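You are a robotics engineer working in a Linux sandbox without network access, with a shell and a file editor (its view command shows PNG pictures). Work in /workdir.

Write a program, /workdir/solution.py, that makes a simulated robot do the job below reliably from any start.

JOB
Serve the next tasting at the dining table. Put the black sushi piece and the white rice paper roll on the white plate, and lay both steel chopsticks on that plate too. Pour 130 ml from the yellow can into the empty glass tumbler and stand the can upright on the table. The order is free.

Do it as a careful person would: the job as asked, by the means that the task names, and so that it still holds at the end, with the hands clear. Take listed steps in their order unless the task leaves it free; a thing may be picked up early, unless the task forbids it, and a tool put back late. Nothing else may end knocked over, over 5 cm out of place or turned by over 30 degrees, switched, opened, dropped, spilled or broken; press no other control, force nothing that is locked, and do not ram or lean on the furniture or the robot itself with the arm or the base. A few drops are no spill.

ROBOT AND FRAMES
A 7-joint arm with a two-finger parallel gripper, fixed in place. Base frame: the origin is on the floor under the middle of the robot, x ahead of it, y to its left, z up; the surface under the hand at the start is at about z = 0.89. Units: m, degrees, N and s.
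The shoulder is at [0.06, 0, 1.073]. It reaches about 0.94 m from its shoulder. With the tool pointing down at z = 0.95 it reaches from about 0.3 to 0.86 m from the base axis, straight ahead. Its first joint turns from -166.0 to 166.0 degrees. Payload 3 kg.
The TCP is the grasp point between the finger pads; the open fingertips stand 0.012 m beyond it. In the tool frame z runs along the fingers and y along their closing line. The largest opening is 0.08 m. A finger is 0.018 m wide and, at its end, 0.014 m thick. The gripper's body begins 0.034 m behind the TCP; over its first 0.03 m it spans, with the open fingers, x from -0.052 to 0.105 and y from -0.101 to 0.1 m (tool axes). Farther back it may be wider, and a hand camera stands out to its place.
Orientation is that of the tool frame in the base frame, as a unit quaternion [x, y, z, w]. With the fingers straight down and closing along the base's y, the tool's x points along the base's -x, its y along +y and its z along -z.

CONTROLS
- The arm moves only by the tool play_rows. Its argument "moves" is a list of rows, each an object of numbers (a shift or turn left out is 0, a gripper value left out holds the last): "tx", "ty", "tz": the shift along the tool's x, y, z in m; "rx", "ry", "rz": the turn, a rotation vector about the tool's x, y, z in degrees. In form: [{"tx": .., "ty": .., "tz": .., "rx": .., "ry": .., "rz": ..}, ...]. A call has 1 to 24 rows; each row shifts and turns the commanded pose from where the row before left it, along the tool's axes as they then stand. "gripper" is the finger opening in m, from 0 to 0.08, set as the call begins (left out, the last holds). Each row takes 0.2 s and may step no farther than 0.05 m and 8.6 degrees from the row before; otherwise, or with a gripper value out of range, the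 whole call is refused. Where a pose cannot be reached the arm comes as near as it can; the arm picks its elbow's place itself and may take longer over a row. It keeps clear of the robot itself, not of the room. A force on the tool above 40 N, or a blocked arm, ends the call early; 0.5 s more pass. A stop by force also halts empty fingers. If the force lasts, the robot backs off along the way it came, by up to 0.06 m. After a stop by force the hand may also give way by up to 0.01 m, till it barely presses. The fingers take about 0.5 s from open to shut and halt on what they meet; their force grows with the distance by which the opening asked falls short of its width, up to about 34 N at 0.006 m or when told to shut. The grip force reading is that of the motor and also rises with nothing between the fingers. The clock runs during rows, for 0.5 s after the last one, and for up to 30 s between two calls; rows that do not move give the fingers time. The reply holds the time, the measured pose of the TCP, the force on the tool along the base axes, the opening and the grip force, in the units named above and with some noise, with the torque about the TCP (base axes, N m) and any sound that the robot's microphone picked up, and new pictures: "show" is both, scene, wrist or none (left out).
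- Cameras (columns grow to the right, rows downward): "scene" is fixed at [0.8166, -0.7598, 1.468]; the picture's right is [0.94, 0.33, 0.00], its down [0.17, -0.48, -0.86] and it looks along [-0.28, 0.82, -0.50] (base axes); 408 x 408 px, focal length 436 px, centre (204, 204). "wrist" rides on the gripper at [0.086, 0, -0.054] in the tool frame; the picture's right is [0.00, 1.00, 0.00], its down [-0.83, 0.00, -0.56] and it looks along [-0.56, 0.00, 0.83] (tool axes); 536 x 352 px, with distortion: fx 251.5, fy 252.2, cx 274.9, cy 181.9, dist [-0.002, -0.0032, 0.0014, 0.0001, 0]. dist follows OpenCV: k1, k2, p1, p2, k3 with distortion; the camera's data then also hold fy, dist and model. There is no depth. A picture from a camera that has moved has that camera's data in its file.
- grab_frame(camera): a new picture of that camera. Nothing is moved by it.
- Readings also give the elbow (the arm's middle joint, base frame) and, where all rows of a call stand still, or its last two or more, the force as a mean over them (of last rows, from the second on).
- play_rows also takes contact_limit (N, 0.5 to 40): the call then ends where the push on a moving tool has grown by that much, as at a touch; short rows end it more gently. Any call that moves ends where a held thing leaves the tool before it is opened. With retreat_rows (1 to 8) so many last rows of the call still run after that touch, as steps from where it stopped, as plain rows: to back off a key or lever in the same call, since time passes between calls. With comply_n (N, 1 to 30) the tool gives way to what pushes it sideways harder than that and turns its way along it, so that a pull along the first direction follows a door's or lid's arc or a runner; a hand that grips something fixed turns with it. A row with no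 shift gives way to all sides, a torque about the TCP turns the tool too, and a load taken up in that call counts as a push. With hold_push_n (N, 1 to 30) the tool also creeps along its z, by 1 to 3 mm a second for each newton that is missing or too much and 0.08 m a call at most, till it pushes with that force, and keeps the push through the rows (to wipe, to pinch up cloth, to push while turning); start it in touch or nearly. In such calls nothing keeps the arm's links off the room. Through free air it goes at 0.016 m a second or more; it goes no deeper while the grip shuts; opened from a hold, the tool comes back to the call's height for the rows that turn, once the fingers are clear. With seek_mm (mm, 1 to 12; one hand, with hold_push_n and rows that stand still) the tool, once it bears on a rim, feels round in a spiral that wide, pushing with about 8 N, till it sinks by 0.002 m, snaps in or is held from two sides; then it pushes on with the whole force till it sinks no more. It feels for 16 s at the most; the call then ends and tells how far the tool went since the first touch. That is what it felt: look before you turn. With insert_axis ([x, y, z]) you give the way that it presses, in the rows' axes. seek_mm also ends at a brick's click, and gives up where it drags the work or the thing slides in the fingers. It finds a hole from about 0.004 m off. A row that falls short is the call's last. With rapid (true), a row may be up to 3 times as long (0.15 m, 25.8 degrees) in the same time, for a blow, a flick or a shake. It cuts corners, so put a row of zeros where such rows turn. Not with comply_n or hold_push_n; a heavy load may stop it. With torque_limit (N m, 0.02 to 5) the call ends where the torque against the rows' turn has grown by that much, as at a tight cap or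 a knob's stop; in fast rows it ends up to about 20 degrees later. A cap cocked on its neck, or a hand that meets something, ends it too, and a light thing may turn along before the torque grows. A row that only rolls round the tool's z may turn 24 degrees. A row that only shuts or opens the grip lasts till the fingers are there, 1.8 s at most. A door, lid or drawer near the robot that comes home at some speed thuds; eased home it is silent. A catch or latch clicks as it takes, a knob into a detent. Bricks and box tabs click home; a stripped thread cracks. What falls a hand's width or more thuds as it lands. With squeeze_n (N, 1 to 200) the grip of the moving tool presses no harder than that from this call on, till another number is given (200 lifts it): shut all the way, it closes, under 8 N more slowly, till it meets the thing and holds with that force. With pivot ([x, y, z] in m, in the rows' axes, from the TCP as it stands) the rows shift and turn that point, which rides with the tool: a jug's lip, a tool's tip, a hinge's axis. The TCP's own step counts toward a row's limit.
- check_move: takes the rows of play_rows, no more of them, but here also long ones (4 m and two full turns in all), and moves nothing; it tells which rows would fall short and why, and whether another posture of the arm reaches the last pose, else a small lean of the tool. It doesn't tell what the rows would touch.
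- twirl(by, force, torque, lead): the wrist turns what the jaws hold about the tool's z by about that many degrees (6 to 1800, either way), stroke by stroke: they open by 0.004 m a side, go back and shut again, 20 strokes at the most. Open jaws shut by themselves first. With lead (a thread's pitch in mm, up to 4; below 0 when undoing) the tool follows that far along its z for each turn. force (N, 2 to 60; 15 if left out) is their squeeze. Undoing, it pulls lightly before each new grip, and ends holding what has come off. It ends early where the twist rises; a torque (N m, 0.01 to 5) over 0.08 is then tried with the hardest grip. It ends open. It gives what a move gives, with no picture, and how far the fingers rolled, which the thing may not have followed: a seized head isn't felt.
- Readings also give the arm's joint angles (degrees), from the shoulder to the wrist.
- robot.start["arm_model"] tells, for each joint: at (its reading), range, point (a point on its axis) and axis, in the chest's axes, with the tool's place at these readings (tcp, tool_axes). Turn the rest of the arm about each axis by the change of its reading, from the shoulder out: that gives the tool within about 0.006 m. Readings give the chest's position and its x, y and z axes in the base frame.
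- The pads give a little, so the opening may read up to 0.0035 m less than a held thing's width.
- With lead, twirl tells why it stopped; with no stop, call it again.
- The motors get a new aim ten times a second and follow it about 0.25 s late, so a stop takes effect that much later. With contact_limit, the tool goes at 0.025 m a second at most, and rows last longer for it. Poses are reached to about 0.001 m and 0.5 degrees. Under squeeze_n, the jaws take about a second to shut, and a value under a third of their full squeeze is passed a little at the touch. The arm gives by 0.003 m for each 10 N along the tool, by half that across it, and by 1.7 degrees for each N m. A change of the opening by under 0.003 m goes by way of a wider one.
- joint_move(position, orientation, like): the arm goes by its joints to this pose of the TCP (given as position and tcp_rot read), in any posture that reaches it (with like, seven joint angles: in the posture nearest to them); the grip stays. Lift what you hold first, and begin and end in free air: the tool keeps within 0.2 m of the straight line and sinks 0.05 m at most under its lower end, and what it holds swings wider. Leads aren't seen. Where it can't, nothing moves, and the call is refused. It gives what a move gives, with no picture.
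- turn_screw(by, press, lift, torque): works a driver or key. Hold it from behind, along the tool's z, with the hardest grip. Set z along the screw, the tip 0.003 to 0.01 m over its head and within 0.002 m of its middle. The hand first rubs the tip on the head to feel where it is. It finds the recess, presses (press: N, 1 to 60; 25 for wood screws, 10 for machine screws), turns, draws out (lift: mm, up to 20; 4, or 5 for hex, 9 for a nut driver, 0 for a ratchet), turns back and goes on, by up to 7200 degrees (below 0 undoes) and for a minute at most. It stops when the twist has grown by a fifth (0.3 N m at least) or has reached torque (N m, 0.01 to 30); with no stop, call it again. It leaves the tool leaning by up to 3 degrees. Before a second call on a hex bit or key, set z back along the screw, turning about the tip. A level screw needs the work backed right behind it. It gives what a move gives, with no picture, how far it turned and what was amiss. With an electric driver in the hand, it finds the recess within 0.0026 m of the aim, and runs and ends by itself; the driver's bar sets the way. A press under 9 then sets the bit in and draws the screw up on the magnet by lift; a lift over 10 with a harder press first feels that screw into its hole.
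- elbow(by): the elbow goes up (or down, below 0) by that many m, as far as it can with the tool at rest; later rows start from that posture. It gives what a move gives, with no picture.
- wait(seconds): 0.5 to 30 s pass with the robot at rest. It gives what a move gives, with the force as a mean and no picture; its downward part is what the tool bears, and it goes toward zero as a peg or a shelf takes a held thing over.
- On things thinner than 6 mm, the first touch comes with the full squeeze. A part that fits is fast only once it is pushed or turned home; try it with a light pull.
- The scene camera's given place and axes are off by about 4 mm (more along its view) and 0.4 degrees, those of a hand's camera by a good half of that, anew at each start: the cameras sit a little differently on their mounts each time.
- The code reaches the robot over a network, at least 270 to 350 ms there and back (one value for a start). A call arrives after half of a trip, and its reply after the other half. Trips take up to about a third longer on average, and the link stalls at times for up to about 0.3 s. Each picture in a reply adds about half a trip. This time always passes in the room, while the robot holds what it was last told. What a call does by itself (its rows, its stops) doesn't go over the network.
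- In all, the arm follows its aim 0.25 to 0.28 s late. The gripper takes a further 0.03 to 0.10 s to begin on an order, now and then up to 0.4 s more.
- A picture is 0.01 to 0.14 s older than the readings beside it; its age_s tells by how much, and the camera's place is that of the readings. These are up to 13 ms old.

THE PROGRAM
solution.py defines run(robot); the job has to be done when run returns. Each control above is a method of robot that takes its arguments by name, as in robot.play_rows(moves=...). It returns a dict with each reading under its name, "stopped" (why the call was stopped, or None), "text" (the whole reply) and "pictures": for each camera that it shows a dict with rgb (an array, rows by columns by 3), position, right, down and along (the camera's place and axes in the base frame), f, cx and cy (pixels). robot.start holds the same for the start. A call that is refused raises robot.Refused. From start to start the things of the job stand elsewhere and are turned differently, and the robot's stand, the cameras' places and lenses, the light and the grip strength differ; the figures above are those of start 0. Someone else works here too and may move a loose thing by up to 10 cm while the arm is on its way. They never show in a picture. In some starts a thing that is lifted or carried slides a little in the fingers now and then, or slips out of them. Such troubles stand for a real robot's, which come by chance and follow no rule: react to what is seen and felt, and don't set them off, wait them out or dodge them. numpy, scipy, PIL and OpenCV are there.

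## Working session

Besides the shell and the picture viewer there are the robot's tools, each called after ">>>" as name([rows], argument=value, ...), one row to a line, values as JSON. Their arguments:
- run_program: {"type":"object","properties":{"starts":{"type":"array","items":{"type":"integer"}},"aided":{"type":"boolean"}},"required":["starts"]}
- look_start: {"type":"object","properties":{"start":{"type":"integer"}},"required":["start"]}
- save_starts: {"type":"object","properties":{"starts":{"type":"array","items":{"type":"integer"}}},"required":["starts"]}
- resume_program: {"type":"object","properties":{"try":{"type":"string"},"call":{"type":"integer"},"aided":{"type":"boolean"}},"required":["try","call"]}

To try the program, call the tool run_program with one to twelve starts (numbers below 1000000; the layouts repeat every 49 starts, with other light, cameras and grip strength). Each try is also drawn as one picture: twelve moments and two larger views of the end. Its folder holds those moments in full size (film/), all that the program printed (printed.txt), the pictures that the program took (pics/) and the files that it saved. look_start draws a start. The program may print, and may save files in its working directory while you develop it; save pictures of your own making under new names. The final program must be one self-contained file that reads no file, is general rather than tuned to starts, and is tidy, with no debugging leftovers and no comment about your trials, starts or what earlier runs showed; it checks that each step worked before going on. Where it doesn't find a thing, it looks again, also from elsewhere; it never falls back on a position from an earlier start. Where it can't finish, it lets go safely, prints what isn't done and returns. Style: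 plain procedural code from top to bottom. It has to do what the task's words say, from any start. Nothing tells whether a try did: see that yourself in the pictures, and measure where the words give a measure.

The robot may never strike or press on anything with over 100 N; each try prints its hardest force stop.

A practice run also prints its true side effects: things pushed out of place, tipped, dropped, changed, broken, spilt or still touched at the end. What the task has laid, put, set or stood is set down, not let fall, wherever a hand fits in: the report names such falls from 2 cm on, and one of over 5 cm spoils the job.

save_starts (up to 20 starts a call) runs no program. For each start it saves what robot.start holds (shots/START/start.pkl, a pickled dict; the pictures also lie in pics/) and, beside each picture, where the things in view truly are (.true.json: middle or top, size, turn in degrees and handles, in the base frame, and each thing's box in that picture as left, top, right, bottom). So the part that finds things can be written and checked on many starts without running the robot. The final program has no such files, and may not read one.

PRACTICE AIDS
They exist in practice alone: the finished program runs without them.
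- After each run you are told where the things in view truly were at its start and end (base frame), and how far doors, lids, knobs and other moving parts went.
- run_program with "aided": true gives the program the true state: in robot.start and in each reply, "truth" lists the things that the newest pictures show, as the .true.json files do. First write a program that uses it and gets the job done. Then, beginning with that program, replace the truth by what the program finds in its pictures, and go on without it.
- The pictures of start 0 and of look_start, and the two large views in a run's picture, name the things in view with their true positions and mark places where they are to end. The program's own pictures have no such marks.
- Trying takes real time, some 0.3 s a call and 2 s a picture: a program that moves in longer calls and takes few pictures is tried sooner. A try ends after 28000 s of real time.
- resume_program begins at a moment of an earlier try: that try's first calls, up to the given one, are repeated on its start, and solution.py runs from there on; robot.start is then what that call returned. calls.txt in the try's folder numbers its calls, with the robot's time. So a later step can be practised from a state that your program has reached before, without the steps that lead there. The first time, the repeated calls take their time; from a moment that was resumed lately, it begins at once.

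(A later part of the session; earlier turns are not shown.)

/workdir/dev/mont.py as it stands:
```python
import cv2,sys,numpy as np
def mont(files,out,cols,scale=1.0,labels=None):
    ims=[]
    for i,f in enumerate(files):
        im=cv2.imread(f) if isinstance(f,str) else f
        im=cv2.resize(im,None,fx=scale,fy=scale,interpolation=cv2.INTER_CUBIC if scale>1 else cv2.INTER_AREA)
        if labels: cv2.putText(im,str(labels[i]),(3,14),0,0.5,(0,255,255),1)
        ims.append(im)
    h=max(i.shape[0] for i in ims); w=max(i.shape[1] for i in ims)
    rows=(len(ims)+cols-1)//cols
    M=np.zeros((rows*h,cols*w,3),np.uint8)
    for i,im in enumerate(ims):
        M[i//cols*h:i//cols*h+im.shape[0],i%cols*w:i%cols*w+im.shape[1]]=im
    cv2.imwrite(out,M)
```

>>> run_program(starts=[0,9,12,14,15,16,17,18,19,20,21,22], aided=true)

```text
start 0: the program ran to its end; ended at 95 s after 46 calls; force stops 0; side effects: none; picture: runs/008_start0/film.png
truly, at the start (base frame, m): steel chopstick middle [0.653, -0.121, 0.893], turned -135.0 degrees; side plate middle [0.375, 0.103, 0.9], turned -51.0 degrees; steel chopstick middle [0.738, -0.213, 0.893], turned -21.0 degrees; sushi piece middle [0.692, 0.149, 0.958]; rice paper roll middle [0.794, 0.274, 0.966]; sparkling water can middle [0.501, 0.562, 0.95], turned -130.0 degrees; tumbler middle [0.165, 0.487, 0.936], turned 109.0 degrees; pickled cabbage bit middle [0.547, 0.267, 0.95], turned -45.0 degrees; ring pull middle [0.495, 0.555, 1.012], turned to 16.0 degrees (shut 0.0, open 80.0); pickled cabbage bit middle [0.595, 0.212, 0.949], turned -45.0 degrees; teaspoon middle [0.385, 0.428, 0.897], turned 51.0 degrees; courgette lasagne middle [0.632, 0.422, 0.963]; nut cheese crumb middle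 [0.659, 0.336, 0.951], turned -45.0 degrees; steel fork middle [0.602, 0.492, 0.955], turned 34.0 degrees; brown paper liner middle [0.653, 0.418, 0.945]
truly, at the end (base frame, m): steel chopstick middle [0.653, -0.121, 0.893], turned -135.0 degrees; side plate middle [0.375, 0.103, 0.9], turned -51.0 degrees; steel chopstick middle [0.738, -0.213, 0.893], turned -21.0 degrees; sushi piece middle [0.692, 0.149, 0.958]; rice paper roll middle [0.794, 0.274, 0.966]; sparkling water can middle [0.501, 0.562, 0.95], turned -130.0 degrees; tumbler middle [0.165, 0.487, 0.936], turned 109.0 degrees; teaspoon middle [0.385, 0.428, 0.897], turned 51.0 degrees; pickled cabbage bit middle [0.547, 0.267, 0.95], turned -45.0 degrees; dip dish middle [0.445, 0.636, 0.905], turned -45.0 degrees; steel fork middle [0.602, 0.492, 0.955], turned 34.0 degrees; courgette lasagne middle [0.632, 0.422, 0.963]
truly, parts that move: ring pull turns from 0 (shut) to 80 (open) degrees: 16 at the start, 16 to 16 on the way, 16 at the end; dessert takeaway box left flap turns from 0 (shut) to 100 (open) degrees: 88 at the start, 88 to 88 on the way, 88 at the end; dessert takeaway box front flap turns from 0 (shut) to 100 (open) degrees: 100 at the start, 100 to 100 on the way, 100 at the end; dessert takeaway box right flap turns from 0 (shut) to 100 (open) degrees: 104 at the start, 104 to 104 on the way, 104 at the end; dessert takeaway box back flap turns from 0 (shut) to 100 (open) degrees: 86 at the start, 86 to 86 on the way, 86 at the end; lasagne takeaway box left flap turns from 0 (shut) to 100 (open) degrees: 90 at the start, 90 to 90 on the way, 90 at the end

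start 9: the program ran to its end; ended at 84 s after 45 calls; force stops 0; side effects: none; picture: runs/008_start9/film.png
truly, at the start (base frame, m): steel chopstick middle [0.632, -0.149, 0.893], turned -111.0 degrees; side plate middle [0.462, 0.148, 0.9], turned -41.0 degrees; steel chopstick middle [0.922, -0.196, 0.893], turned -57.0 degrees; sushi piece middle [0.763, 0.149, 0.958]; rice paper roll middle [0.865, 0.274, 0.966]; sparkling water can middle [0.427, 0.58, 0.95], turned 102.0 degrees; tumbler middle [0.165, 0.269, 0.936], turned 160.0 degrees; ring pull middle [0.425, 0.589, 1.012], turned to 16.0 degrees (shut 0.0, open 80.0)
truly, at the end (base frame, m): steel chopstick middle [0.632, -0.149, 0.893], turned -111.0 degrees; side plate middle [0.462, 0.148, 0.9], turned -41.0 degrees; sushi piece middle [0.763, 0.149, 0.958]; rice paper roll middle [0.865, 0.274, 0.966]; sparkling water can middle [0.427, 0.58, 0.95], turned 102.0 degrees; tumbler middle [0.165, 0.269, 0.936], turned 160.0 degrees; teaspoon middle [0.456, 0.428, 0.897], turned 51.0 degrees
truly, parts that move: ring pull turns from 0 (shut) to 80 (open) degrees: 16 at the start, 16 to 16 on the way, 16 at the end; dessert takeaway box left flap turns from 0 (shut) to 100 (open) degrees: 88 at the start, 88 to 88 on the way, 88 at the end; dessert takeaway box front flap turns from 0 (shut) to 100 (open) degrees: 100 at the start, 100 to 100 on the way, 100 at the end; dessert takeaway box right flap turns from 0 (shut) to 100 (open) degrees: 104 at the start, 104 to 104 on the way, 104 at the end; dessert takeaway box back flap turns from 0 (shut) to 100 (open) degrees: 86 at the start, 86 to 86 on the way, 86 at the end; lasagne takeaway box front flap turns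 from 0 (shut) to 100 (open) degrees: 84 at the start, 84 to 84 on the way, 84 at the end; lasagne takeaway box left flap turns from 0 (shut) to 100 (open) degrees: 90 at the start, 90 to 90 on the way, 90 at the end

start 12: the program ran to its end; ended at 91 s after 45 calls; force stops 0; side effects: none; picture: runs/008_start12/film.png
truly, at the start (base frame, m): steel chopstick middle [0.524, -0.025, 0.893], turned 59.0 degrees; side plate middle [0.443, 0.156, 0.9], turned -153.0 degrees; steel chopstick middle [0.673, -0.103, 0.893], turned -28.0 degrees; sushi piece middle [0.727, 0.185, 0.958]; rice paper roll middle [0.829, 0.31, 0.966]; sparkling water can middle [0.535, 0.592, 0.95], turned 148.0 degrees; tumbler middle [0.139, 0.366, 0.936], turned 81.0 degrees
truly, at the end (base frame, m): steel chopstick middle [0.524, -0.025, 0.893], turned 59.0 degrees; side plate middle [0.443, 0.156, 0.9], turned -153.0 degrees; steel chopstick middle [0.673, -0.103, 0.893], turned -28.0 degrees; sushi piece middle [0.727, 0.185, 0.958]; rice paper roll middle [0.829, 0.31, 0.966]; sparkling water can middle [0.535, 0.592, 0.95], turned 148.0 degrees; tumbler middle [0.139, 0.366, 0.936], turned 81.0 degrees; teaspoon middle [0.421, 0.463, 0.897], turned 51.0 degrees; pickled cabbage bit middle [0.582, 0.303, 0.95], turned -45.0 degrees
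truly, parts that move: ring pull turns from 0 (shut) to 80 (open) degrees: 16 at the start, 16 to 16 on the way, 16 at the end; dessert takeaway box left flap turns from 0 (shut) to 100 (open) degrees: 88 at the start, 88 to 88 on the way, 88 at the end; dessert takeaway box front flap turns from 0 (shut) to 100 (open) degrees: 100 at the start, 100 to 100 on the way, 100 at the end; lasagne takeaway box left flap turns from 0 (shut) to 100 (open) degrees: 90 at the start, 90 to 90 on the way, 90 at the end

start 14: the program ran to its end; ended at 91 s after 45 calls; force stops 0; side effects: none; picture: runs/008_start14/film.png
truly, at the start (base frame, m): steel chopstick middle [0.521, 0.125, 0.893], turned -61.0 degrees; side plate middle [0.238, 0.209, 0.9], turned 108.0 degrees; steel chopstick middle [0.572, -0.144, 0.893], turned -73.0 degrees; sushi piece middle [0.657, 0.185, 0.958]; rice paper roll middle [0.759, 0.31, 0.966]; sparkling water can middle [0.548, 0.661, 0.95], turned 24.0 degrees; tumbler middle [0.057, 0.371, 0.936], turned 121.0 degrees; dessert takeaway box front flap middle [0.838, -0.036, 0.982], turned to 100.0 degrees (shut 0.0, open 100.0); dessert takeaway box left flap middle [0.814, 0.072, 0.98], turned to 88.0 degrees (shut 0.0, open 100.0); pickled cabbage bit middle [0.579, 0.241, 0.948], turned -45.0 degrees; pickled cabbage bit middle [0.559, 0.247, 0.949], turned -45.0 degrees
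truly, at the end (base frame, m): side plate middle [0.238, 0.209, 0.9], turned 108.0 degrees; steel chopstick middle [0.572, -0.144, 0.893], turned -73.0 degrees; sushi piece middle [0.657, 0.185, 0.958]; rice paper roll middle [0.759, 0.31, 0.966]; sparkling water can middle [0.548, 0.661, 0.95], turned 24.0 degrees; tumbler middle [0.057, 0.371, 0.936], turned 121.0 degrees; teaspoon middle [0.35, 0.463, 0.897], turned 51.0 degrees
truly, parts that move: dessert takeaway box front flap turns from 0 (shut) to 100 (open) degrees: 100 at the start, 100 to 100 on the way, 100 at the end; dessert takeaway box left flap turns from 0 (shut) to 100 (open) degrees: 88 at the start, 88 to 88 on the way, 88 at the end; ring pull turns from 0 (shut) to 80 (open) degrees: 16 at the start, 16 to 16 on the way, 16 at the end; dessert takeaway box back flap turns from 0 (shut) to 100 (open) degrees: 86 at the start, 86 to 86 on the way, 86 at the end; lasagne takeaway box left flap turns from 0 (shut) to 100 (open) degrees: 90 at the start, 90 to 90 on the way, 90 at the end

start 15: the program ran to its end; ended at 93 s after 46 calls; force stops 0; side effects: none; picture: runs/008_start15/film.png
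truly, at the start (base frame, m): steel chopstick middle [0.569, -0.081, 0.893], turned -153.0 degrees; side plate middle [0.453, 0.053, 0.9], turned -28.0 degrees; steel chopstick middle [0.732, -0.288, 0.893], turned -78.0 degrees; sushi piece middle [0.763, 0.149, 0.958]; rice paper roll middle [0.865, 0.274, 0.966]; sparkling water can middle [0.439, 0.565, 0.95], turned 140.0 degrees; tumbler middle [0.24, 0.373, 0.936], turned 130.0 degrees; pickled cabbage bit middle [0.618, 0.267, 0.95], turned -45.0 degrees; ring pull middle [0.432, 0.571, 1.012], turned to 16.0 degrees (shut 0.0, open 80.0); pickled cabbage bit middle [0.665, 0.212, 0.949], turned -45.0 degrees; teaspoon middle [0.456, 0.428, 0.897], turned 51.0 degrees; courgette lasagne middle [0.703, 0.422, 0.963]; nut cheese crumb middle [0.73, 0.336, 0.951], turned -45.0 degrees; steel fork middle [0.673, 0.492, 0.955], turned 34.0 degrees
truly, at the end (base frame, m): steel chopstick middle [0.569, -0.081, 0.893], turned -153.0 degrees; side plate middle [0.453, 0.053, 0.9], turned -28.0 degrees; steel chopstick middle [0.732, -0.288, 0.893], turned -78.0 degrees; sushi piece middle [0.763, 0.149, 0.958]; rice paper roll middle [0.865, 0.274, 0.966]; sparkling water can middle [0.439, 0.565, 0.95], turned 140.0 degrees; tumbler middle [0.24, 0.373, 0.936], turned 130.0 degrees; teaspoon middle [0.456, 0.428, 0.897], turned 51.0 degrees
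truly, parts that move: ring pull turns from 0 (shut) to 80 (open) degrees: 16 at the start, 16 to 16 on the way, 16 at the end; dessert takeaway box front flap turns from 0 (shut) to 100 (open) degrees: 100 at the start, 100 to 100 on the way, 100 at the end; dessert takeaway box left flap turns from 0 (shut) to 100 (open) degrees: 88 at the start, 88 to 88 on the way, 88 at the end; dessert takeaway box right flap turns from 0 (shut) to 100 (open) degrees: 104 at the start, 104 to 104 on the way, 104 at the end; dessert takeaway box back flap turns from 0 (shut) to 100 (open) degrees: 86 at the start, 86 to 86 on the way, 86 at the end; lasagne takeaway box front flap turns from 0 (shut) to 100 (open) degrees: 84 at the start, 84 to 84 on the way, 84 at the end; lasagne takeaway box left flap turns from 0 (shut) to 100 (open) degrees: 90 at the start, 90 to 90 on the way, 90 at the end

start 16: the program ran to its end; ended at 98 s after 45 calls; force stops 0; side effects: none; picture: runs/008_start16/film.png
truly, at the start (base frame, m): steel chopstick middle [0.635, -0.047, 0.893], turned 134.0 degrees; side plate middle [0.339, 0.089, 0.9], turned 154.0 degrees; steel chopstick middle [0.539, -0.187, 0.893], turned 99.0 degrees; sushi piece middle [0.657, 0.185, 0.958]; rice paper roll middle [0.759, 0.31, 0.966]; sparkling water can middle [0.453, 0.765, 0.95], turned 36.0 degrees; tumbler middle [0.214, 0.245, 0.936], turned 152.0 degrees; pickled cabbage bit middle [0.559, 0.247, 0.949], turned -45.0 degrees; pickled cabbage bit middle [0.512, 0.303, 0.95], turned -45.0 degrees; nut cheese crumb middle [0.624, 0.371, 0.951], turned -45.0 degrees
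truly, at the end (base frame, m): steel chopstick middle [0.635, -0.047, 0.893], turned 134.0 degrees; side plate middle [0.339, 0.089, 0.9], turned 154.0 degrees; steel chopstick middle [0.539, -0.187, 0.893], turned 99.0 degrees; sushi piece middle [0.657, 0.185, 0.958]; rice paper roll middle [0.759, 0.31, 0.966]; sparkling water can middle [0.453, 0.765, 0.95], turned 36.0 degrees; tumbler middle [0.214, 0.245, 0.936], turned 152.0 degrees; ring pull middle [0.46, 0.771, 1.012], turned to 16.0 degrees (shut 0.0, open 80.0); dip dish middle [0.41, 0.672, 0.905], turned -45.0 degrees; clear sauce cup middle [0.601, 0.742, 0.906], turned -45.0 degrees; courgette lasagne middle [0.597, 0.457, 0.963]; brown paper liner middle [0.618, 0.453, 0.945]; teaspoon middle [0.35, 0.463, 0.897], turned 51.0 degrees; bamboo serving board middle [0.667, 0.337, 0.917], turned -40.0 degrees
truly, parts that move: ring pull turns from 0 (shut) to 80 (open) degrees: 16 at the start, 16 to 16 on the way, 16 at the end; dessert takeaway box left flap turns from 0 (shut) to 100 (open) degrees: 88 at the start, 88 to 88 on the way, 88 at the end; dessert takeaway box front flap turns from 0 (shut) to 100 (open) degrees: 100 at the start, 100 to 100 on the way, 100 at the end; dessert takeaway box back flap turns from 0 (shut) to 100 (open) degrees: 86 at the start, 86 to 86 on the way, 86 at the end; lasagne takeaway box left flap turns from 0 (shut) to 100 (open) degrees: 90 at the start, 90 to 90 on the way, 90 at the end

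start 17: the program ran to its end; ended at 92 s after 46 calls; force stops 0; side effects: none; picture: runs/008_start17/film.png
truly, at the start (base frame, m): steel chopstick middle [0.435, -0.42, 0.893], turned 0.0 degrees; side plate middle [0.354, -0.3, 0.9], turned -179.0 degrees; steel chopstick middle [0.462, -0.684, 0.893], turned -49.0 degrees; sushi piece middle [0.645, -0.384, 0.958]; rice paper roll middle [0.805, -0.368, 0.966]; sparkling water can middle [0.924, 0.044, 0.95], turned 86.0 degrees; tumbler middle [0.385, 0.012, 0.936], turned 133.0 degrees; teaspoon middle [0.625, 0.03, 0.897], turned 6.0 degrees
truly, at the end (base frame, m): steel chopstick middle [0.435, -0.42, 0.893], turned 0.0 degrees; side plate middle [0.354, -0.3, 0.9], turned -179.0 degrees; steel chopstick middle [0.462, -0.684, 0.893], turned -49.0 degrees; sushi piece middle [0.645, -0.384, 0.958]; rice paper roll middle [0.805, -0.368, 0.966]; sparkling water can middle [0.924, 0.044, 0.95], turned 86.0 degrees; tumbler middle [0.385, 0.012, 0.936], turned 133.0 degrees; steel fork middle [0.824, -0.078, 0.955], turned -11.0 degrees; ring pull middle [0.925, 0.053, 1.012], turned to 16.0 degrees (shut 0.0, open 80.0); courgette lasagne middle [0.796, -0.149, 0.963]; brown paper liner middle [0.807, -0.166, 0.945]; clear sauce cup middle [1.0, 0.05, 0.906], turned -90.0 degrees; dip dish middle [0.815, 0.135, 0.905], turned -90.0 degrees; bamboo serving board middle [0.76, -0.283, 0.917], turned -85.0 degrees; teaspoon middle [0.625, 0.03, 0.897], turned 6.0 degrees; chocolate cookie sandwich middle [0.8, -0.457, 0.965]
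truly, parts that move: ring pull turns from 0 (shut) to 80 (open) degrees: 16 at the start, 16 to 16 on the way, 16 at the end; dessert takeaway box left flap turns from 0 (shut) to 100 (open) degrees: 88 at the start, 88 to 88 on the way, 88 at the end; dessert takeaway box front flap turns from 0 (shut) to 100 (open) degrees: 100 at the start, 100 to 100 on the way, 100 at the end; dessert takeaway box right flap turns from 0 (shut) to 100 (open) degrees: 104 at the start, 104 to 104 on the way, 104 at the end; dessert takeaway box back flap turns from 0 (shut) to 100 (open) degrees: 86 at the start, 86 to 86 on the way, 86 at the end; lasagne takeaway box front flap turns from 0 (shut) to 100 (open) degrees: 84 at the start, 84 to 84 on the way, 84 at the end; lasagne takeaway box left flap turns from 0 (shut) to 100 (open) degrees: 90 at the start, 90 to 90 on the way, 90 at the end

start 18: the program ran to its end; ended at 88 s after 45 calls; force stops 0; side effects: none; picture: runs/008_start18/film.png
truly, at the start (base frame, m): steel chopstick middle [0.535, 0.079, 0.893], turned 19.0 degrees; side plate middle [0.296, 0.319, 0.9], turned -95.0 degrees; steel chopstick middle [0.641, 0.01, 0.893], turned 19.0 degrees; sushi piece middle [0.586, 0.397, 0.958]; rice paper roll middle [0.688, 0.522, 0.966]; sparkling water can middle [0.202, 0.819, 0.95], turned -128.0 degrees; tumbler middle [0.022, 0.491, 0.936], turned 111.0 degrees
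truly, at the end (base frame, m): steel chopstick middle [0.535, 0.079, 0.893], turned 19.0 degrees; side plate middle [0.296, 0.319, 0.9], turned -95.0 degrees; steel chopstick middle [0.641, 0.01, 0.893], turned 19.0 degrees; sushi piece middle [0.586, 0.397, 0.958]; rice paper roll middle [0.688, 0.522, 0.966]; sparkling water can middle [0.202, 0.819, 0.95], turned -128.0 degrees; tumbler middle [0.022, 0.491, 0.936], turned 111.0 degrees; pickled cabbage bit middle [0.441, 0.515, 0.95], turned -45.0 degrees; teaspoon middle [0.279, 0.675, 0.897], turned 51.0 degrees; ring pull middle [0.196, 0.812, 1.012], turned to 16.0 degrees (shut 0.0, open 80.0)
truly, parts that move: ring pull turns from 0 (shut) to 80 (open) degrees: 16 at the start, 16 to 16 on the way, 16 at the end; dessert takeaway box left flap turns from 0 (shut) to 100 (open) degrees: 88 at the start, 88 to 88 on the way, 88 at the end; dessert takeaway box front flap turns from 0 (shut) to 100 (open) degrees: 100 at the start, 100 to 100 on the way, 100 at the end; dessert takeaway box back flap turns from 0 (shut) to 100 (open) degrees: 86 at the start, 86 to 86 on the way, 86 at the end; dessert takeaway box right flap turns from 0 (shut) to 100 (open) degrees: 104 at the start, 104 to 104 on the way, 104 at the end

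start 19: the program ran to its end; ended at 92 s after 46 calls; force stops 0; side effects: none; picture: runs/008_start19/film.png
truly, at the start (base frame, m): steel chopstick middle [0.28, -0.464, 0.893], turned 82.0 degrees; side plate middle [0.331, -0.189, 0.9], turned 86.0 degrees; steel chopstick middle [0.458, -0.607, 0.893], turned -72.0 degrees; sushi piece middle [0.595, -0.434, 0.958]; rice paper roll middle [0.755, -0.418, 0.966]; sparkling water can middle [0.973, -0.082, 0.95], turned -166.0 degrees; tumbler middle [0.432, 0.095, 0.936], turned -27.0 degrees
truly, at the end (base frame, m): steel chopstick middle [0.28, -0.464, 0.893], turned 82.0 degrees; side plate middle [0.331, -0.189, 0.9], turned 86.0 degrees; steel chopstick middle [0.458, -0.607, 0.893], turned -72.0 degrees; sushi piece middle [0.595, -0.434, 0.958]; rice paper roll middle [0.755, -0.418, 0.966]; sparkling water can middle [0.973, -0.082, 0.95], turned -166.0 degrees; tumbler middle [0.432, 0.095, 0.936], turned -27.0 degrees; teaspoon middle [0.575, -0.02, 0.897], turned 6.0 degrees
truly, parts that move: dessert takeaway box left flap turns from 0 (shut) to 100 (open) degrees: 88 at the start, 88 to 88 on the way, 88 at the end; dessert takeaway box front flap turns from 0 (shut) to 100 (open) degrees: 100 at the start, 100 to 100 on the way, 100 at the end; lasagne takeaway box left flap turns from 0 (shut) to 100 (open) degrees: 90 at the start, 90 to 90 on the way, 90 at the end; dessert takeaway box back flap turns from 0 (shut) to 100 (open) degrees: 86 at the start, 86 to 86 on the way, 86 at the end; ring pull turns from 0 (shut) to 80 (open) degrees: 16 at the start, 16 to 16 on the way, 16 at the end

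start 20: the program ran to its end; ended at 99 s after 46 calls; force stops 0; side effects: none; picture: runs/008_start20/film.png
truly, at the start (base frame, m): steel chopstick middle [0.567, -0.091, 0.893], turned -169.0 degrees; side plate middle [0.419, 0.121, 0.9], turned 86.0 degrees; steel chopstick middle [0.707, -0.153, 0.893], turned -130.0 degrees; sushi piece middle [0.727, 0.185, 0.958]; rice paper roll middle [0.829, 0.31, 0.966]; sparkling water can middle [0.361, 0.575, 0.95], turned -52.0 degrees; tumbler middle [0.346, 0.322, 0.936], turned 132.0 degrees; pickled cabbage bit middle [0.582, 0.303, 0.95], turned -45.0 degrees; pickled cabbage bit middle [0.63, 0.247, 0.949], turned -45.0 degrees
truly, at the end (base frame, m): steel chopstick middle [0.567, -0.091, 0.893], turned -169.0 degrees; side plate middle [0.419, 0.121, 0.9], turned 86.0 degrees; steel chopstick middle [0.707, -0.153, 0.893], turned -130.0 degrees; sparkling water can middle [0.361, 0.575, 0.95], turned -52.0 degrees; tumbler middle [0.346, 0.322, 0.936], turned 132.0 degrees; ring pull middle [0.367, 0.568, 1.012], turned to 16.0 degrees (shut 0.0, open 80.0); teaspoon middle [0.421, 0.463, 0.897], turned 51.0 degrees; steel fork middle [0.637, 0.527, 0.955], turned 34.0 degrees; dip dish middle [0.481, 0.672, 0.905], turned -45.0 degrees; courgette lasagne middle [0.668, 0.457, 0.963]; brown paper liner middle [0.689, 0.453, 0.945]; pickled cabbage bit middle [0.582, 0.303, 0.95], turned -45.0 degrees; clear sauce cup middle [0.672, 0.742, 0.906], turned -45.0 degrees; bamboo serving board middle [0.738, 0.337, 0.917], turned -40.0 degrees
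truly, parts that move: ring pull turns from 0 (shut) to 80 (open) degrees: 16 at the start, 16 to 16 on the way, 16 at the end; dessert takeaway box left flap turns from 0 (shut) to 100 (open) degrees: 88 at the start, 88 to 88 on the way, 88 at the end; dessert takeaway box front flap turns from 0 (shut) to 100 (open) degrees: 100 at the start, 100 to 100 on the way, 100 at the end; lasagne takeaway box left flap turns from 0 (shut) to 100 (open) degrees: 90 at the start, 90 to 90 on the way, 90 at the end; dessert takeaway box back flap turns from 0 (shut) to 100 (open) degrees: 86 at the start, 86 to 86 on the way, 86 at the end

start 21: the program ran to its end; ended at 94 s after 46 calls; force stops 0; side effects: none; picture: runs/008_start21/film.png
truly, at the start (base frame, m): steel chopstick middle [0.481, -0.592, 0.893], turned -2.0 degrees; side plate middle [0.371, -0.162, 0.9], turned -32.0 degrees; steel chopstick middle [0.428, -0.433, 0.893], turned 114.0 degrees; sushi piece middle [0.645, -0.384, 0.958]; rice paper roll middle [0.805, -0.368, 0.966]; sparkling water can middle [0.801, 0.04, 0.95], turned 79.0 degrees; tumbler middle [0.291, 0.046, 0.936], turned 162.0 degrees; pickled cabbage bit middle [0.626, -0.198, 0.95], turned -90.0 degrees; pickled cabbage bit middle [0.62, -0.271, 0.949], turned -90.0 degrees; ring pull middle [0.803, 0.049, 1.012], turned to 16.0 degrees (shut 0.0, open 80.0); courgette lasagne middle [0.796, -0.149, 0.963]; teaspoon middle [0.625, 0.03, 0.897], turned 6.0 degrees; nut cheese crumb middle [0.754, -0.229, 0.951], turned -90.0 degrees
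truly, at the end (base frame, m): steel chopstick middle [0.481, -0.592, 0.893], turned -2.0 degrees; side plate middle [0.371, -0.162, 0.9], turned -32.0 degrees; steel chopstick middle [0.428, -0.433, 0.893], turned 114.0 degrees; sushi piece middle [0.645, -0.384, 0.958]; rice paper roll middle [0.805, -0.368, 0.966]; sparkling water can middle [0.801, 0.04, 0.95], turned 79.0 degrees; tumbler middle [0.291, 0.046, 0.936], turned 162.0 degrees; teaspoon middle [0.625, 0.03, 0.897], turned 6.0 degrees
truly, parts that move: ring pull turns from 0 (shut) to 80 (open) degrees: 16 at the start, 16 to 16 on the way, 16 at the end; dessert takeaway box left flap turns from 0 (shut) to 100 (open) degrees: 88 at the start, 88 to 88 on the way, 88 at the end; dessert takeaway box front flap turns from 0 (shut) to 100 (open) degrees: 100 at the start, 100 to 100 on the way, 100 at the end; dessert takeaway box back flap turns from 0 (shut) to 100 (open) degrees: 86 at the start, 86 to 86 on the way, 86 at the end; dessert takeaway box right flap turns from 0 (shut) to 100 (open) degrees: 104 at the start, 104 to 104 on the way, 104 at the end; lasagne takeaway box left flap turns from 0 (shut) to 100 (open) degrees: 90 at the start, 90 to 90 on the way, 90 at the end; lasagne takeaway box front flap turns from 0 (shut) to 100 (open) degrees: 84 at the start, 84 to 84 on the way, 84 at the end

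start 22: the program ran to its end; ended at 95 s after 46 calls; force stops 0; side effects: none; picture: runs/008_start22/film.png
truly, at the start (base frame, m): steel chopstick middle [0.422, -0.463, 0.893], turned 179.0 degrees; side plate middle [0.438, -0.267, 0.9], turned -70.0 degrees; steel chopstick middle [0.376, -0.706, 0.893], turned 93.0 degrees; sushi piece middle [0.695, -0.384, 0.958]; rice paper roll middle [0.855, -0.368, 0.966]; sparkling water can middle [0.725, 0.161, 0.95], turned 26.0 degrees; tumbler middle [0.404, 0.108, 0.936], turned -36.0 degrees; pickled cabbage bit middle [0.676, -0.198, 0.95], turned -90.0 degrees; pickled cabbage bit middle [0.67, -0.271, 0.949], turned -90.0 degrees; teaspoon middle [0.675, 0.03, 0.897], turned 6.0 degrees; ring pull middle [0.733, 0.165, 1.012], turned to 16.0 degrees (shut 0.0, open 80.0); nut cheese crumb middle [0.803, -0.229, 0.951], turned -90.0 degrees; courgette lasagne middle [0.846, -0.149, 0.963]
truly, at the end (base frame, m): steel chopstick middle [0.422, -0.463, 0.893], turned 179.0 degrees; side plate middle [0.438, -0.267, 0.9], turned -70.0 degrees; steel chopstick middle [0.376, -0.706, 0.893], turned 93.0 degrees; sushi piece middle [0.695, -0.384, 0.958]; rice paper roll middle [0.855, -0.368, 0.966]; sparkling water can middle [0.725, 0.161, 0.95], turned 26.0 degrees; tumbler middle [0.404, 0.108, 0.936], turned -36.0 degrees; teaspoon middle [0.675, 0.03, 0.897], turned 6.0 degrees
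truly, parts that move: ring pull turns from 0 (shut) to 80 (open) degrees: 16 at the start, 16 to 16 on the way, 16 at the end; dessert takeaway box front flap turns from 0 (shut) to 100 (open) degrees: 100 at the start, 100 to 100 on the way, 100 at the end; dessert takeaway box left flap turns from 0 (shut) to 100 (open) degrees: 88 at the start, 88 to 88 on the way, 88 at the end; dessert takeaway box back flap turns from 0 (shut) to 100 (open) degrees: 86 at the start, 86 to 86 on the way, 86 at the end; lasagne takeaway box left flap turns from 0 (shut) to 100 (open) degrees: 90 at the start, 90 to 90 on the way, 90 at the end; dessert takeaway box right flap turns from 0 (shut) to 100 (open) degrees: 104 at the start, 104 to 104 on the way, 104 at the end
```

```bash
cd /workdir; cat runs/008*/log.txt | grep -c REFUSED; cat runs/008*/log.txt | awk '{print $NF}' | sort -n | head -3; cat > dev/stats.py <<'E'
import pickle,glob,numpy as np,cv2
np.set_printoptions(precision=2,suppress=True,linewidth=200)
def proj(v,P):
    d=(np.array(P)-v['position']); x,y,z=d@v['right'],d@v['down'],d@v['along']
    return v['cx']+v['f']*x/z,v['cy']+v['fy']*y/z
for f in sorted(glob.glob('runs/008*/log.pkl')+glob.glob('runs/005*/log.pkl')):
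    L=pickle.load(open(f,'rb')); sv=[l[1] for l in L if l[0]=='survey']
    px=np.concatenate([v['rgb'][40:240:4,130:400:4].reshape(-1,3) for v in sv]).astype(float)+1
    sat=1-px.min(1)/px.max(1); m=(sat<0.25)&(px.max(1)>25)
    wb=np.median(px[m]/px[m][:,1:2],0)
    lev=[]
    for v in sv:
        q=v['rgb'][:240:2,::2].reshape(-1,3)/wb+1; s=1-q.min(1)/q.max(1); lev.append(int(np.median(q[s<0.12][:,1])) if (s<0.12).sum() else 0)
    g=cv2.cvtColor(sv[3]['rgb'],cv2.COLOR_RGB2GRAY).astype(np.float32)
    print(f[5:16],wb,round(m.mean(),2),lev,'noise',round(float(np.median(abs(g-cv2.blur(g,(3,3))))),2),round(sv[0]['f']))
E
python dev/stats.py
```

```text
5
moved
moved
moved
005_start1/ [1.06 1.   0.94] 0.54 [74, 93, 95, 91, 82, 100] noise 0.67 252
005_start10 [1.09 1.   0.99] 0.53 [73, 65, 69, 63, 91, 86] noise 0.67 252
005_start11 [1.05 1.   0.99] 0.51 [71, 80, 81, 64, 98, 74] noise 0.56 252
005_start13 [1.06 1.   0.99] 0.55 [63, 89, 81, 75, 71, 81] noise 0.67 252
005_start2/ [1.11 1.   1.  ] 0.56 [66, 74, 77, 77, 70, 76] noise 0.67 252
005_start3/ [1.08 1.   0.98] 0.5 [72, 68, 61, 66, 96, 95] noise 0.56 252
005_start4/ [1.12 1.   0.95] 0.51 [84, 85, 83, 59, 78, 71] noise 0.67 252
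005_start5/ [1.05 1.   0.97] 0.53 [69, 72, 63, 68, 79, 67] noise 0.67 252
005_start6/ [1.15 1.   0.94] 0.5 [65, 63, 65, 55, 55, 71] noise 0.56 252
005_start7/ [1.07 1.   0.93] 0.52 [63, 65, 73, 61, 68, 77] noise 0.67 252
005_start8/ [1.08 1.   1.02] 0.53 [75, 74, 72, 65, 77, 65] noise 0.67 252
005_start9/ [1.02 1.   1.  ] 0.52 [81, 85, 85, 64, 69, 65] noise 0.56 252
008_start0/ [1.11 1.   0.95] 0.51 [75, 78, 67, 86, 84, 65, 87, 65] noise 0.67 252
008_start12 [1.12 1.   0.92] 0.49 [82, 71, 84, 81, 79, 69, 101, 71] noise 0.67 252
008_start14 [1.07 1.   1.02] 0.53 [90, 91, 92, 91, 80, 80, 114, 86] noise 0.78 252
008_start15 [1.08 1.   0.95] 0.5 [77, 88, 89, 86, 84, 69, 91, 65] noise 0.89 252
008_start16 [0.96 1.   1.05] 0.88 [71, 82, 88, 80, 77, 65, 106, 83] noise 0.78 252
008_start17 [1.07 1.   0.99] 0.55 [78, 69, 90, 85, 81, 85, 74, 69] noise 0.67 252
008_start18 [1.08 1.   0.94] 0.52 [86, 77, 77, 73, 73, 92, 100, 91] noise 0.67 252
008_start19 [1.   1.   1.07] 0.75 [113, 96, 90, 89, 85, 90, 89, 80] noise 0.67 252
008_start20 [1.08 1.   0.94] 0.51 [76, 70, 75, 85, 65, 62, 81, 52] noise 0.78 252
008_start21 [1.03 1.   1.01] 0.58 [85, 88, 92, 88, 79, 90, 88, 70] noise 0.56 252
008_start22 [1.04 1.   1.03] 0.57 [72, 87, 90, 93, 80, 88, 75, 63] noise 0.56 252
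008_start9/ [1.03 1.   1.  ] 0.52 [73, 76, 87, 85, 72, 64, 91, 63] noise 0.67 252
```

```bash
cd /workdir; grep -h REFUSED runs/008*/log.txt; grep -B1 REFUSED runs/008*/log.txt | grep -v REFUSED; python - <<'E'
import pickle,glob,sys,cv2; sys.path.insert(0,'dev')
from mont import mont
ims=[];lab=[]
for s,idx in((16,(1,2,3)),(19,(4,5,6)),(14,(1,2,3)),(12,(1,2,3))):
    L=pickle.load(open(f'runs/008_start{s}/log.pkl','rb'))
    for i in idx: ims.append(L[i][1]['rgb'][:,:,::-1].copy()); lab.append(f'{s} {i}')
mont(ims,'dev/m1.png',3,1,lab)
E
```

```text
REFUSED it found no way there; nothing moved
REFUSED it found no way there; nothing moved
REFUSED it found no way there; nothing moved
REFUSED it found no way there; nothing moved
REFUSED it found no way there; nothing moved
runs/008_start12/log.txt-[0.1204 0.3642 0.98  ] -75.0 30.813139331675785
--
runs/008_start14/log.txt-[0.0384 0.3692 0.98  ] -75.0 30.61992473125439
--
runs/008_start16/log.txt-[0.209  0.2453 0.98  ] -75.0 23.15037582313271
--
runs/008_start18/log.txt-[0.0034 0.4892 0.98  ] -45.0 21.042426017790078
--
runs/008_start9/log.txt-[0.1464 0.2672 0.98  ] -75.0 22.323873863347554
```

View /workdir/dev/m1.png

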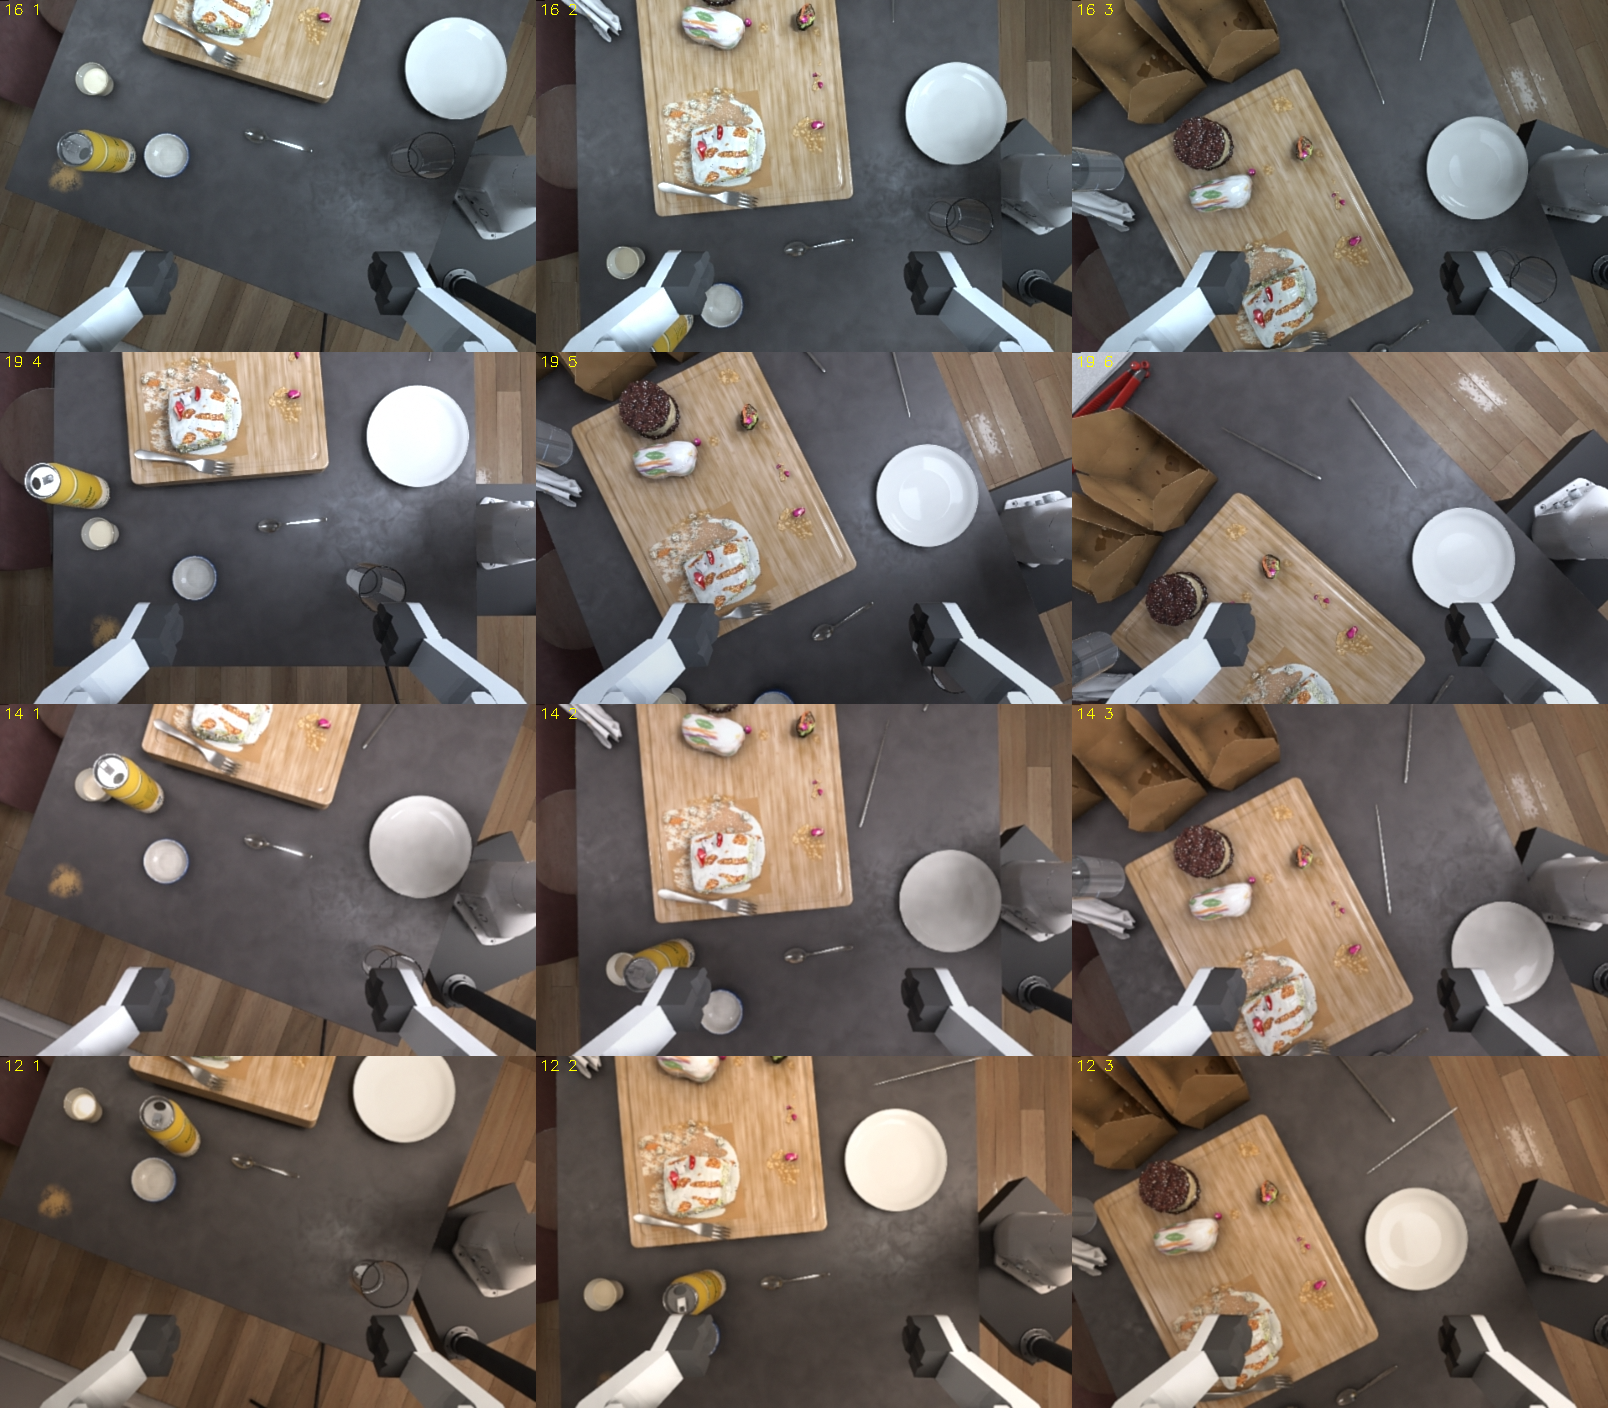

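```bash
cd /workdir; cat > dev/stats.py <<'E'
import pickle,glob,numpy as np,cv2
np.set_printoptions(precision=2,suppress=True,linewidth=200)
def proj(v,P):
    d=(np.array(P)-v['position']); x,y,z=d@v['right'],d@v['down'],d@v['along']
    return v['cx']+v['f']*x/z,v['cy']+v['fy']*y/z
D={}
rng=np.random.default_rng(0)
for f in sorted(glob.glob('runs/008*/log.pkl')):
    L=pickle.load(open(f,'rb')); sv=[l[1] for l in L if l[0]=='survey']
    px=np.concatenate([v['rgb'][40:240:4,130:400:4].reshape(-1,3) for v in sv]).astype(float)+1
    c=px/px[:,1:2]; wb=np.ones(3)
    for t in(.25,.12,.06): wb=np.median(c[abs(c-wb).max(1)<t],0)
    T={t['name']:t for l in L for t in l[3]}
    print(f,wb)
    for l in L:
        v=l[1]; im=cv2.GaussianBlur(v['rgb'].astype(np.float32),(0,0),.8)/wb+1
        def add(k,P):
            u,w=proj(v,P); ok=(u>0)&(u<535)&(w>0)&(w<240)
            D.setdefault(k,[]).append(im[w[ok].astype(int),u[ok].astype(int)])
        n=rng.normal(size=(200,3))*[1,1,0]
        C=lambda k:np.array(T[k]['centre'])
        add('plate',C('side plate')+n*.02); add('roll',C('rice paper roll')+[0,0,.012]+n*.007); add('sushi',C('sushi piece')+n*.005)
        add('cookie',C('chocolate cookie sandwich')+[0,0,.02]+n*.01)
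        b=C('bamboo serving board'); b[2]=.945; add('board',b+n*.02)
        add('box',C('dessert takeaway box')+n*.02)
        m=C('teaspoon')*2-b; m=C('teaspoon')+.25*(C('teaspoon')-b); m[2]=.89; add('table',m+n*.015)
        if l[0]=='survey': add('can',C('sparkling water can')+[0,0,-.01]+n*.005); add('floor',np.array([-.3,.3,0])+n*.1); add('floor',np.array([-.1,-.6,0])+n*.1)
for k,v in D.items():
    v=np.concatenate(v); q=[2,10,50,90,98]
    print(k,len(v),'r',np.percentile(v[:,0]/v[:,1],q),'b',np.percentile(v[:,2]/v[:,1],q),'G',np.percentile(v[:,1],q).round())
print({k:(t.get('size'),t.get('top_z')) for k,t in T.items()})
E
python dev/stats.py | tail -10
```

```text
runs/008_start0/log.pkl [1.11 1.   0.95]
runs/008_start12/log.pkl [1.13 1.   0.92]Traceback (most recent call last):
  File "/workdir/dev/stats.py", line 25, in <module>
    add('box',C('dessert takeaway box')+n*.02)
              ~^^^^^^^^^^^^^^^^^^^^^^^^
  File "/workdir/dev/stats.py", line 21, in <lambda>
    C=lambda k:np.array(T[k]['centre'])
                        ~^^^
KeyError: 'dessert takeaway box'
```

```bash
cd /workdir; sed -i "s/add('box',C('dessert takeaway box')+n\*.02)/add('box',C('dessert takeaway box left flap')+n*.005)/" dev/stats.py; python dev/stats.py | tail -10
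```

```text
runs/008_start0/log.pkl [1.11 1.   0.95]
runs/008_start12/log.pkl [1.13 1.   0.92]
runs/008_start14/log.pkl [1.07 1.   1.02]
runs/008_start15/log.pkl [1.08 1.   0.95]
runs/008_start16/log.pkl [0.94 1.   1.07]
runs/008_start17/log.pkl [1.07 1.   0.99]
runs/008_start18/log.pkl [1.09 1.   0.94]
runs/008_start19/log.pkl [0.99 1.   1.08]
runs/008_start20/log.pkl [1.08 1.   0.94]Traceback (most recent call last):
  File "/workdir/dev/stats.py", line 23, in <module>
    add('cookie',C('chocolate cookie sandwich')+[0,0,.02]+n*.01)
                 ~^^^^^^^^^^^^^^^^^^^^^^^^^^^^^
  File "/workdir/dev/stats.py", line 21, in <lambda>
    C=lambda k:np.array(T[k]['centre'])
                        ~^^^
KeyError: 'chocolate cookie sandwich'
```

```bash
cd /workdir; sed -i "s/C=lambda k:np.array(T\[k\]\['centre'\])/C=lambda k:np.array(T[k]['centre']) if k in T else np.array([9.,9,0])/" dev/stats.py; python dev/stats.py | tail -10
```

```text
plate 19118 r [0.92 0.93 0.96 0.97 1.01] b [0.92 0.97 0.99 1.02 1.04] G [168. 198. 229. 253. 256.]
roll 11582 r [0.78 0.79 0.95 1.18 1.3 ] b [0.7  0.72 0.86 0.99 1.03] G [122. 142. 181. 232. 256.]
sushi 13654 r [0.98 1.06 1.38 1.99 3.05] b [0.52 0.62 0.75 1.26 1.98] G [ 29.  47. 102. 147. 188.]
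cookie 8846 r [1.13 1.21 1.4  1.54 1.6 ] b [0.86 0.88 0.92 0.96 0.99] G [35. 42. 54. 77. 97.]
board 13182 r [1.06 1.12 1.16 1.21 1.25] b [0.68 0.71 0.77 0.82 0.87] G [ 95. 110. 153. 182. 203.]
box 10205 r [1.26 1.28 1.3  1.32 1.34] b [0.61 0.63 0.64 0.66 0.69] G [ 59.  71.  87.  96. 103.]
table 12959 r [0.98 0.99 1.   1.02 1.02] b [0.98 0.99 1.   1.01 1.02] G [ 49.  72.  85. 102. 112.]
can 3393 r [0.96 0.97 1.13 1.17 1.18] b [0.33 0.35 0.46 0.99 1.01] G [ 99. 113. 154. 183. 203.]
floor 29509 r [0.95 0.97 1.01 1.16 1.2 ] b [0.79 0.82 0.97 1.02 1.04] G [ 14.  33.  92. 146. 234.]
{'steel chopstick': ([0.23, 0.006, 0.005], None), 'side plate': ([0.2, 0.197, 0.02], None), 'sushi piece': (None, 0.976), 'rice paper roll': (None, 0.992), 'sparkling water can': ([0.066, 0.064, 0.12], None), 'tumbler': ([0.08, 0.078, 0.092], None), 'ring pull': (None, None), 'teaspoon': ([0.14, 0.029, 0.014], None), 'pickled cabbage bit': ([0.007, 0.009, 0.006], None), 'steel fork': ([0.185, 0.026, 0.02], None), 'courgette lasagne': (None, 0.989), 'nut cheese crumb': ([0.018, 0.016, 0.011], None), 'brown paper liner': (None, 0.946), 'bamboo serving board': ([0.462, 0.36, 0.055], None), 'dessert takeaway box left flap': (None, None), 'dessert takeaway box front flap': (None, None), 'dessert takeaway box': ([0.17, 0.138, 0.064], None), 'dessert takeaway box right flap': (None, None), 'dessert takeaway box back flap': (None, None), 'lasagne takeaway box front flap': (None, None), 'tongs': ([0.269, 0.045, 0.03], None), 'chocolate cookie sandwich': (None, 0.987), 'lasagne takeaway box left flap': (None, None), 'dip dish': ([0.085, 0.083, 0.03], None), 'clear sauce cup': ([0.058, 0.057, 0.032], None)}
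```

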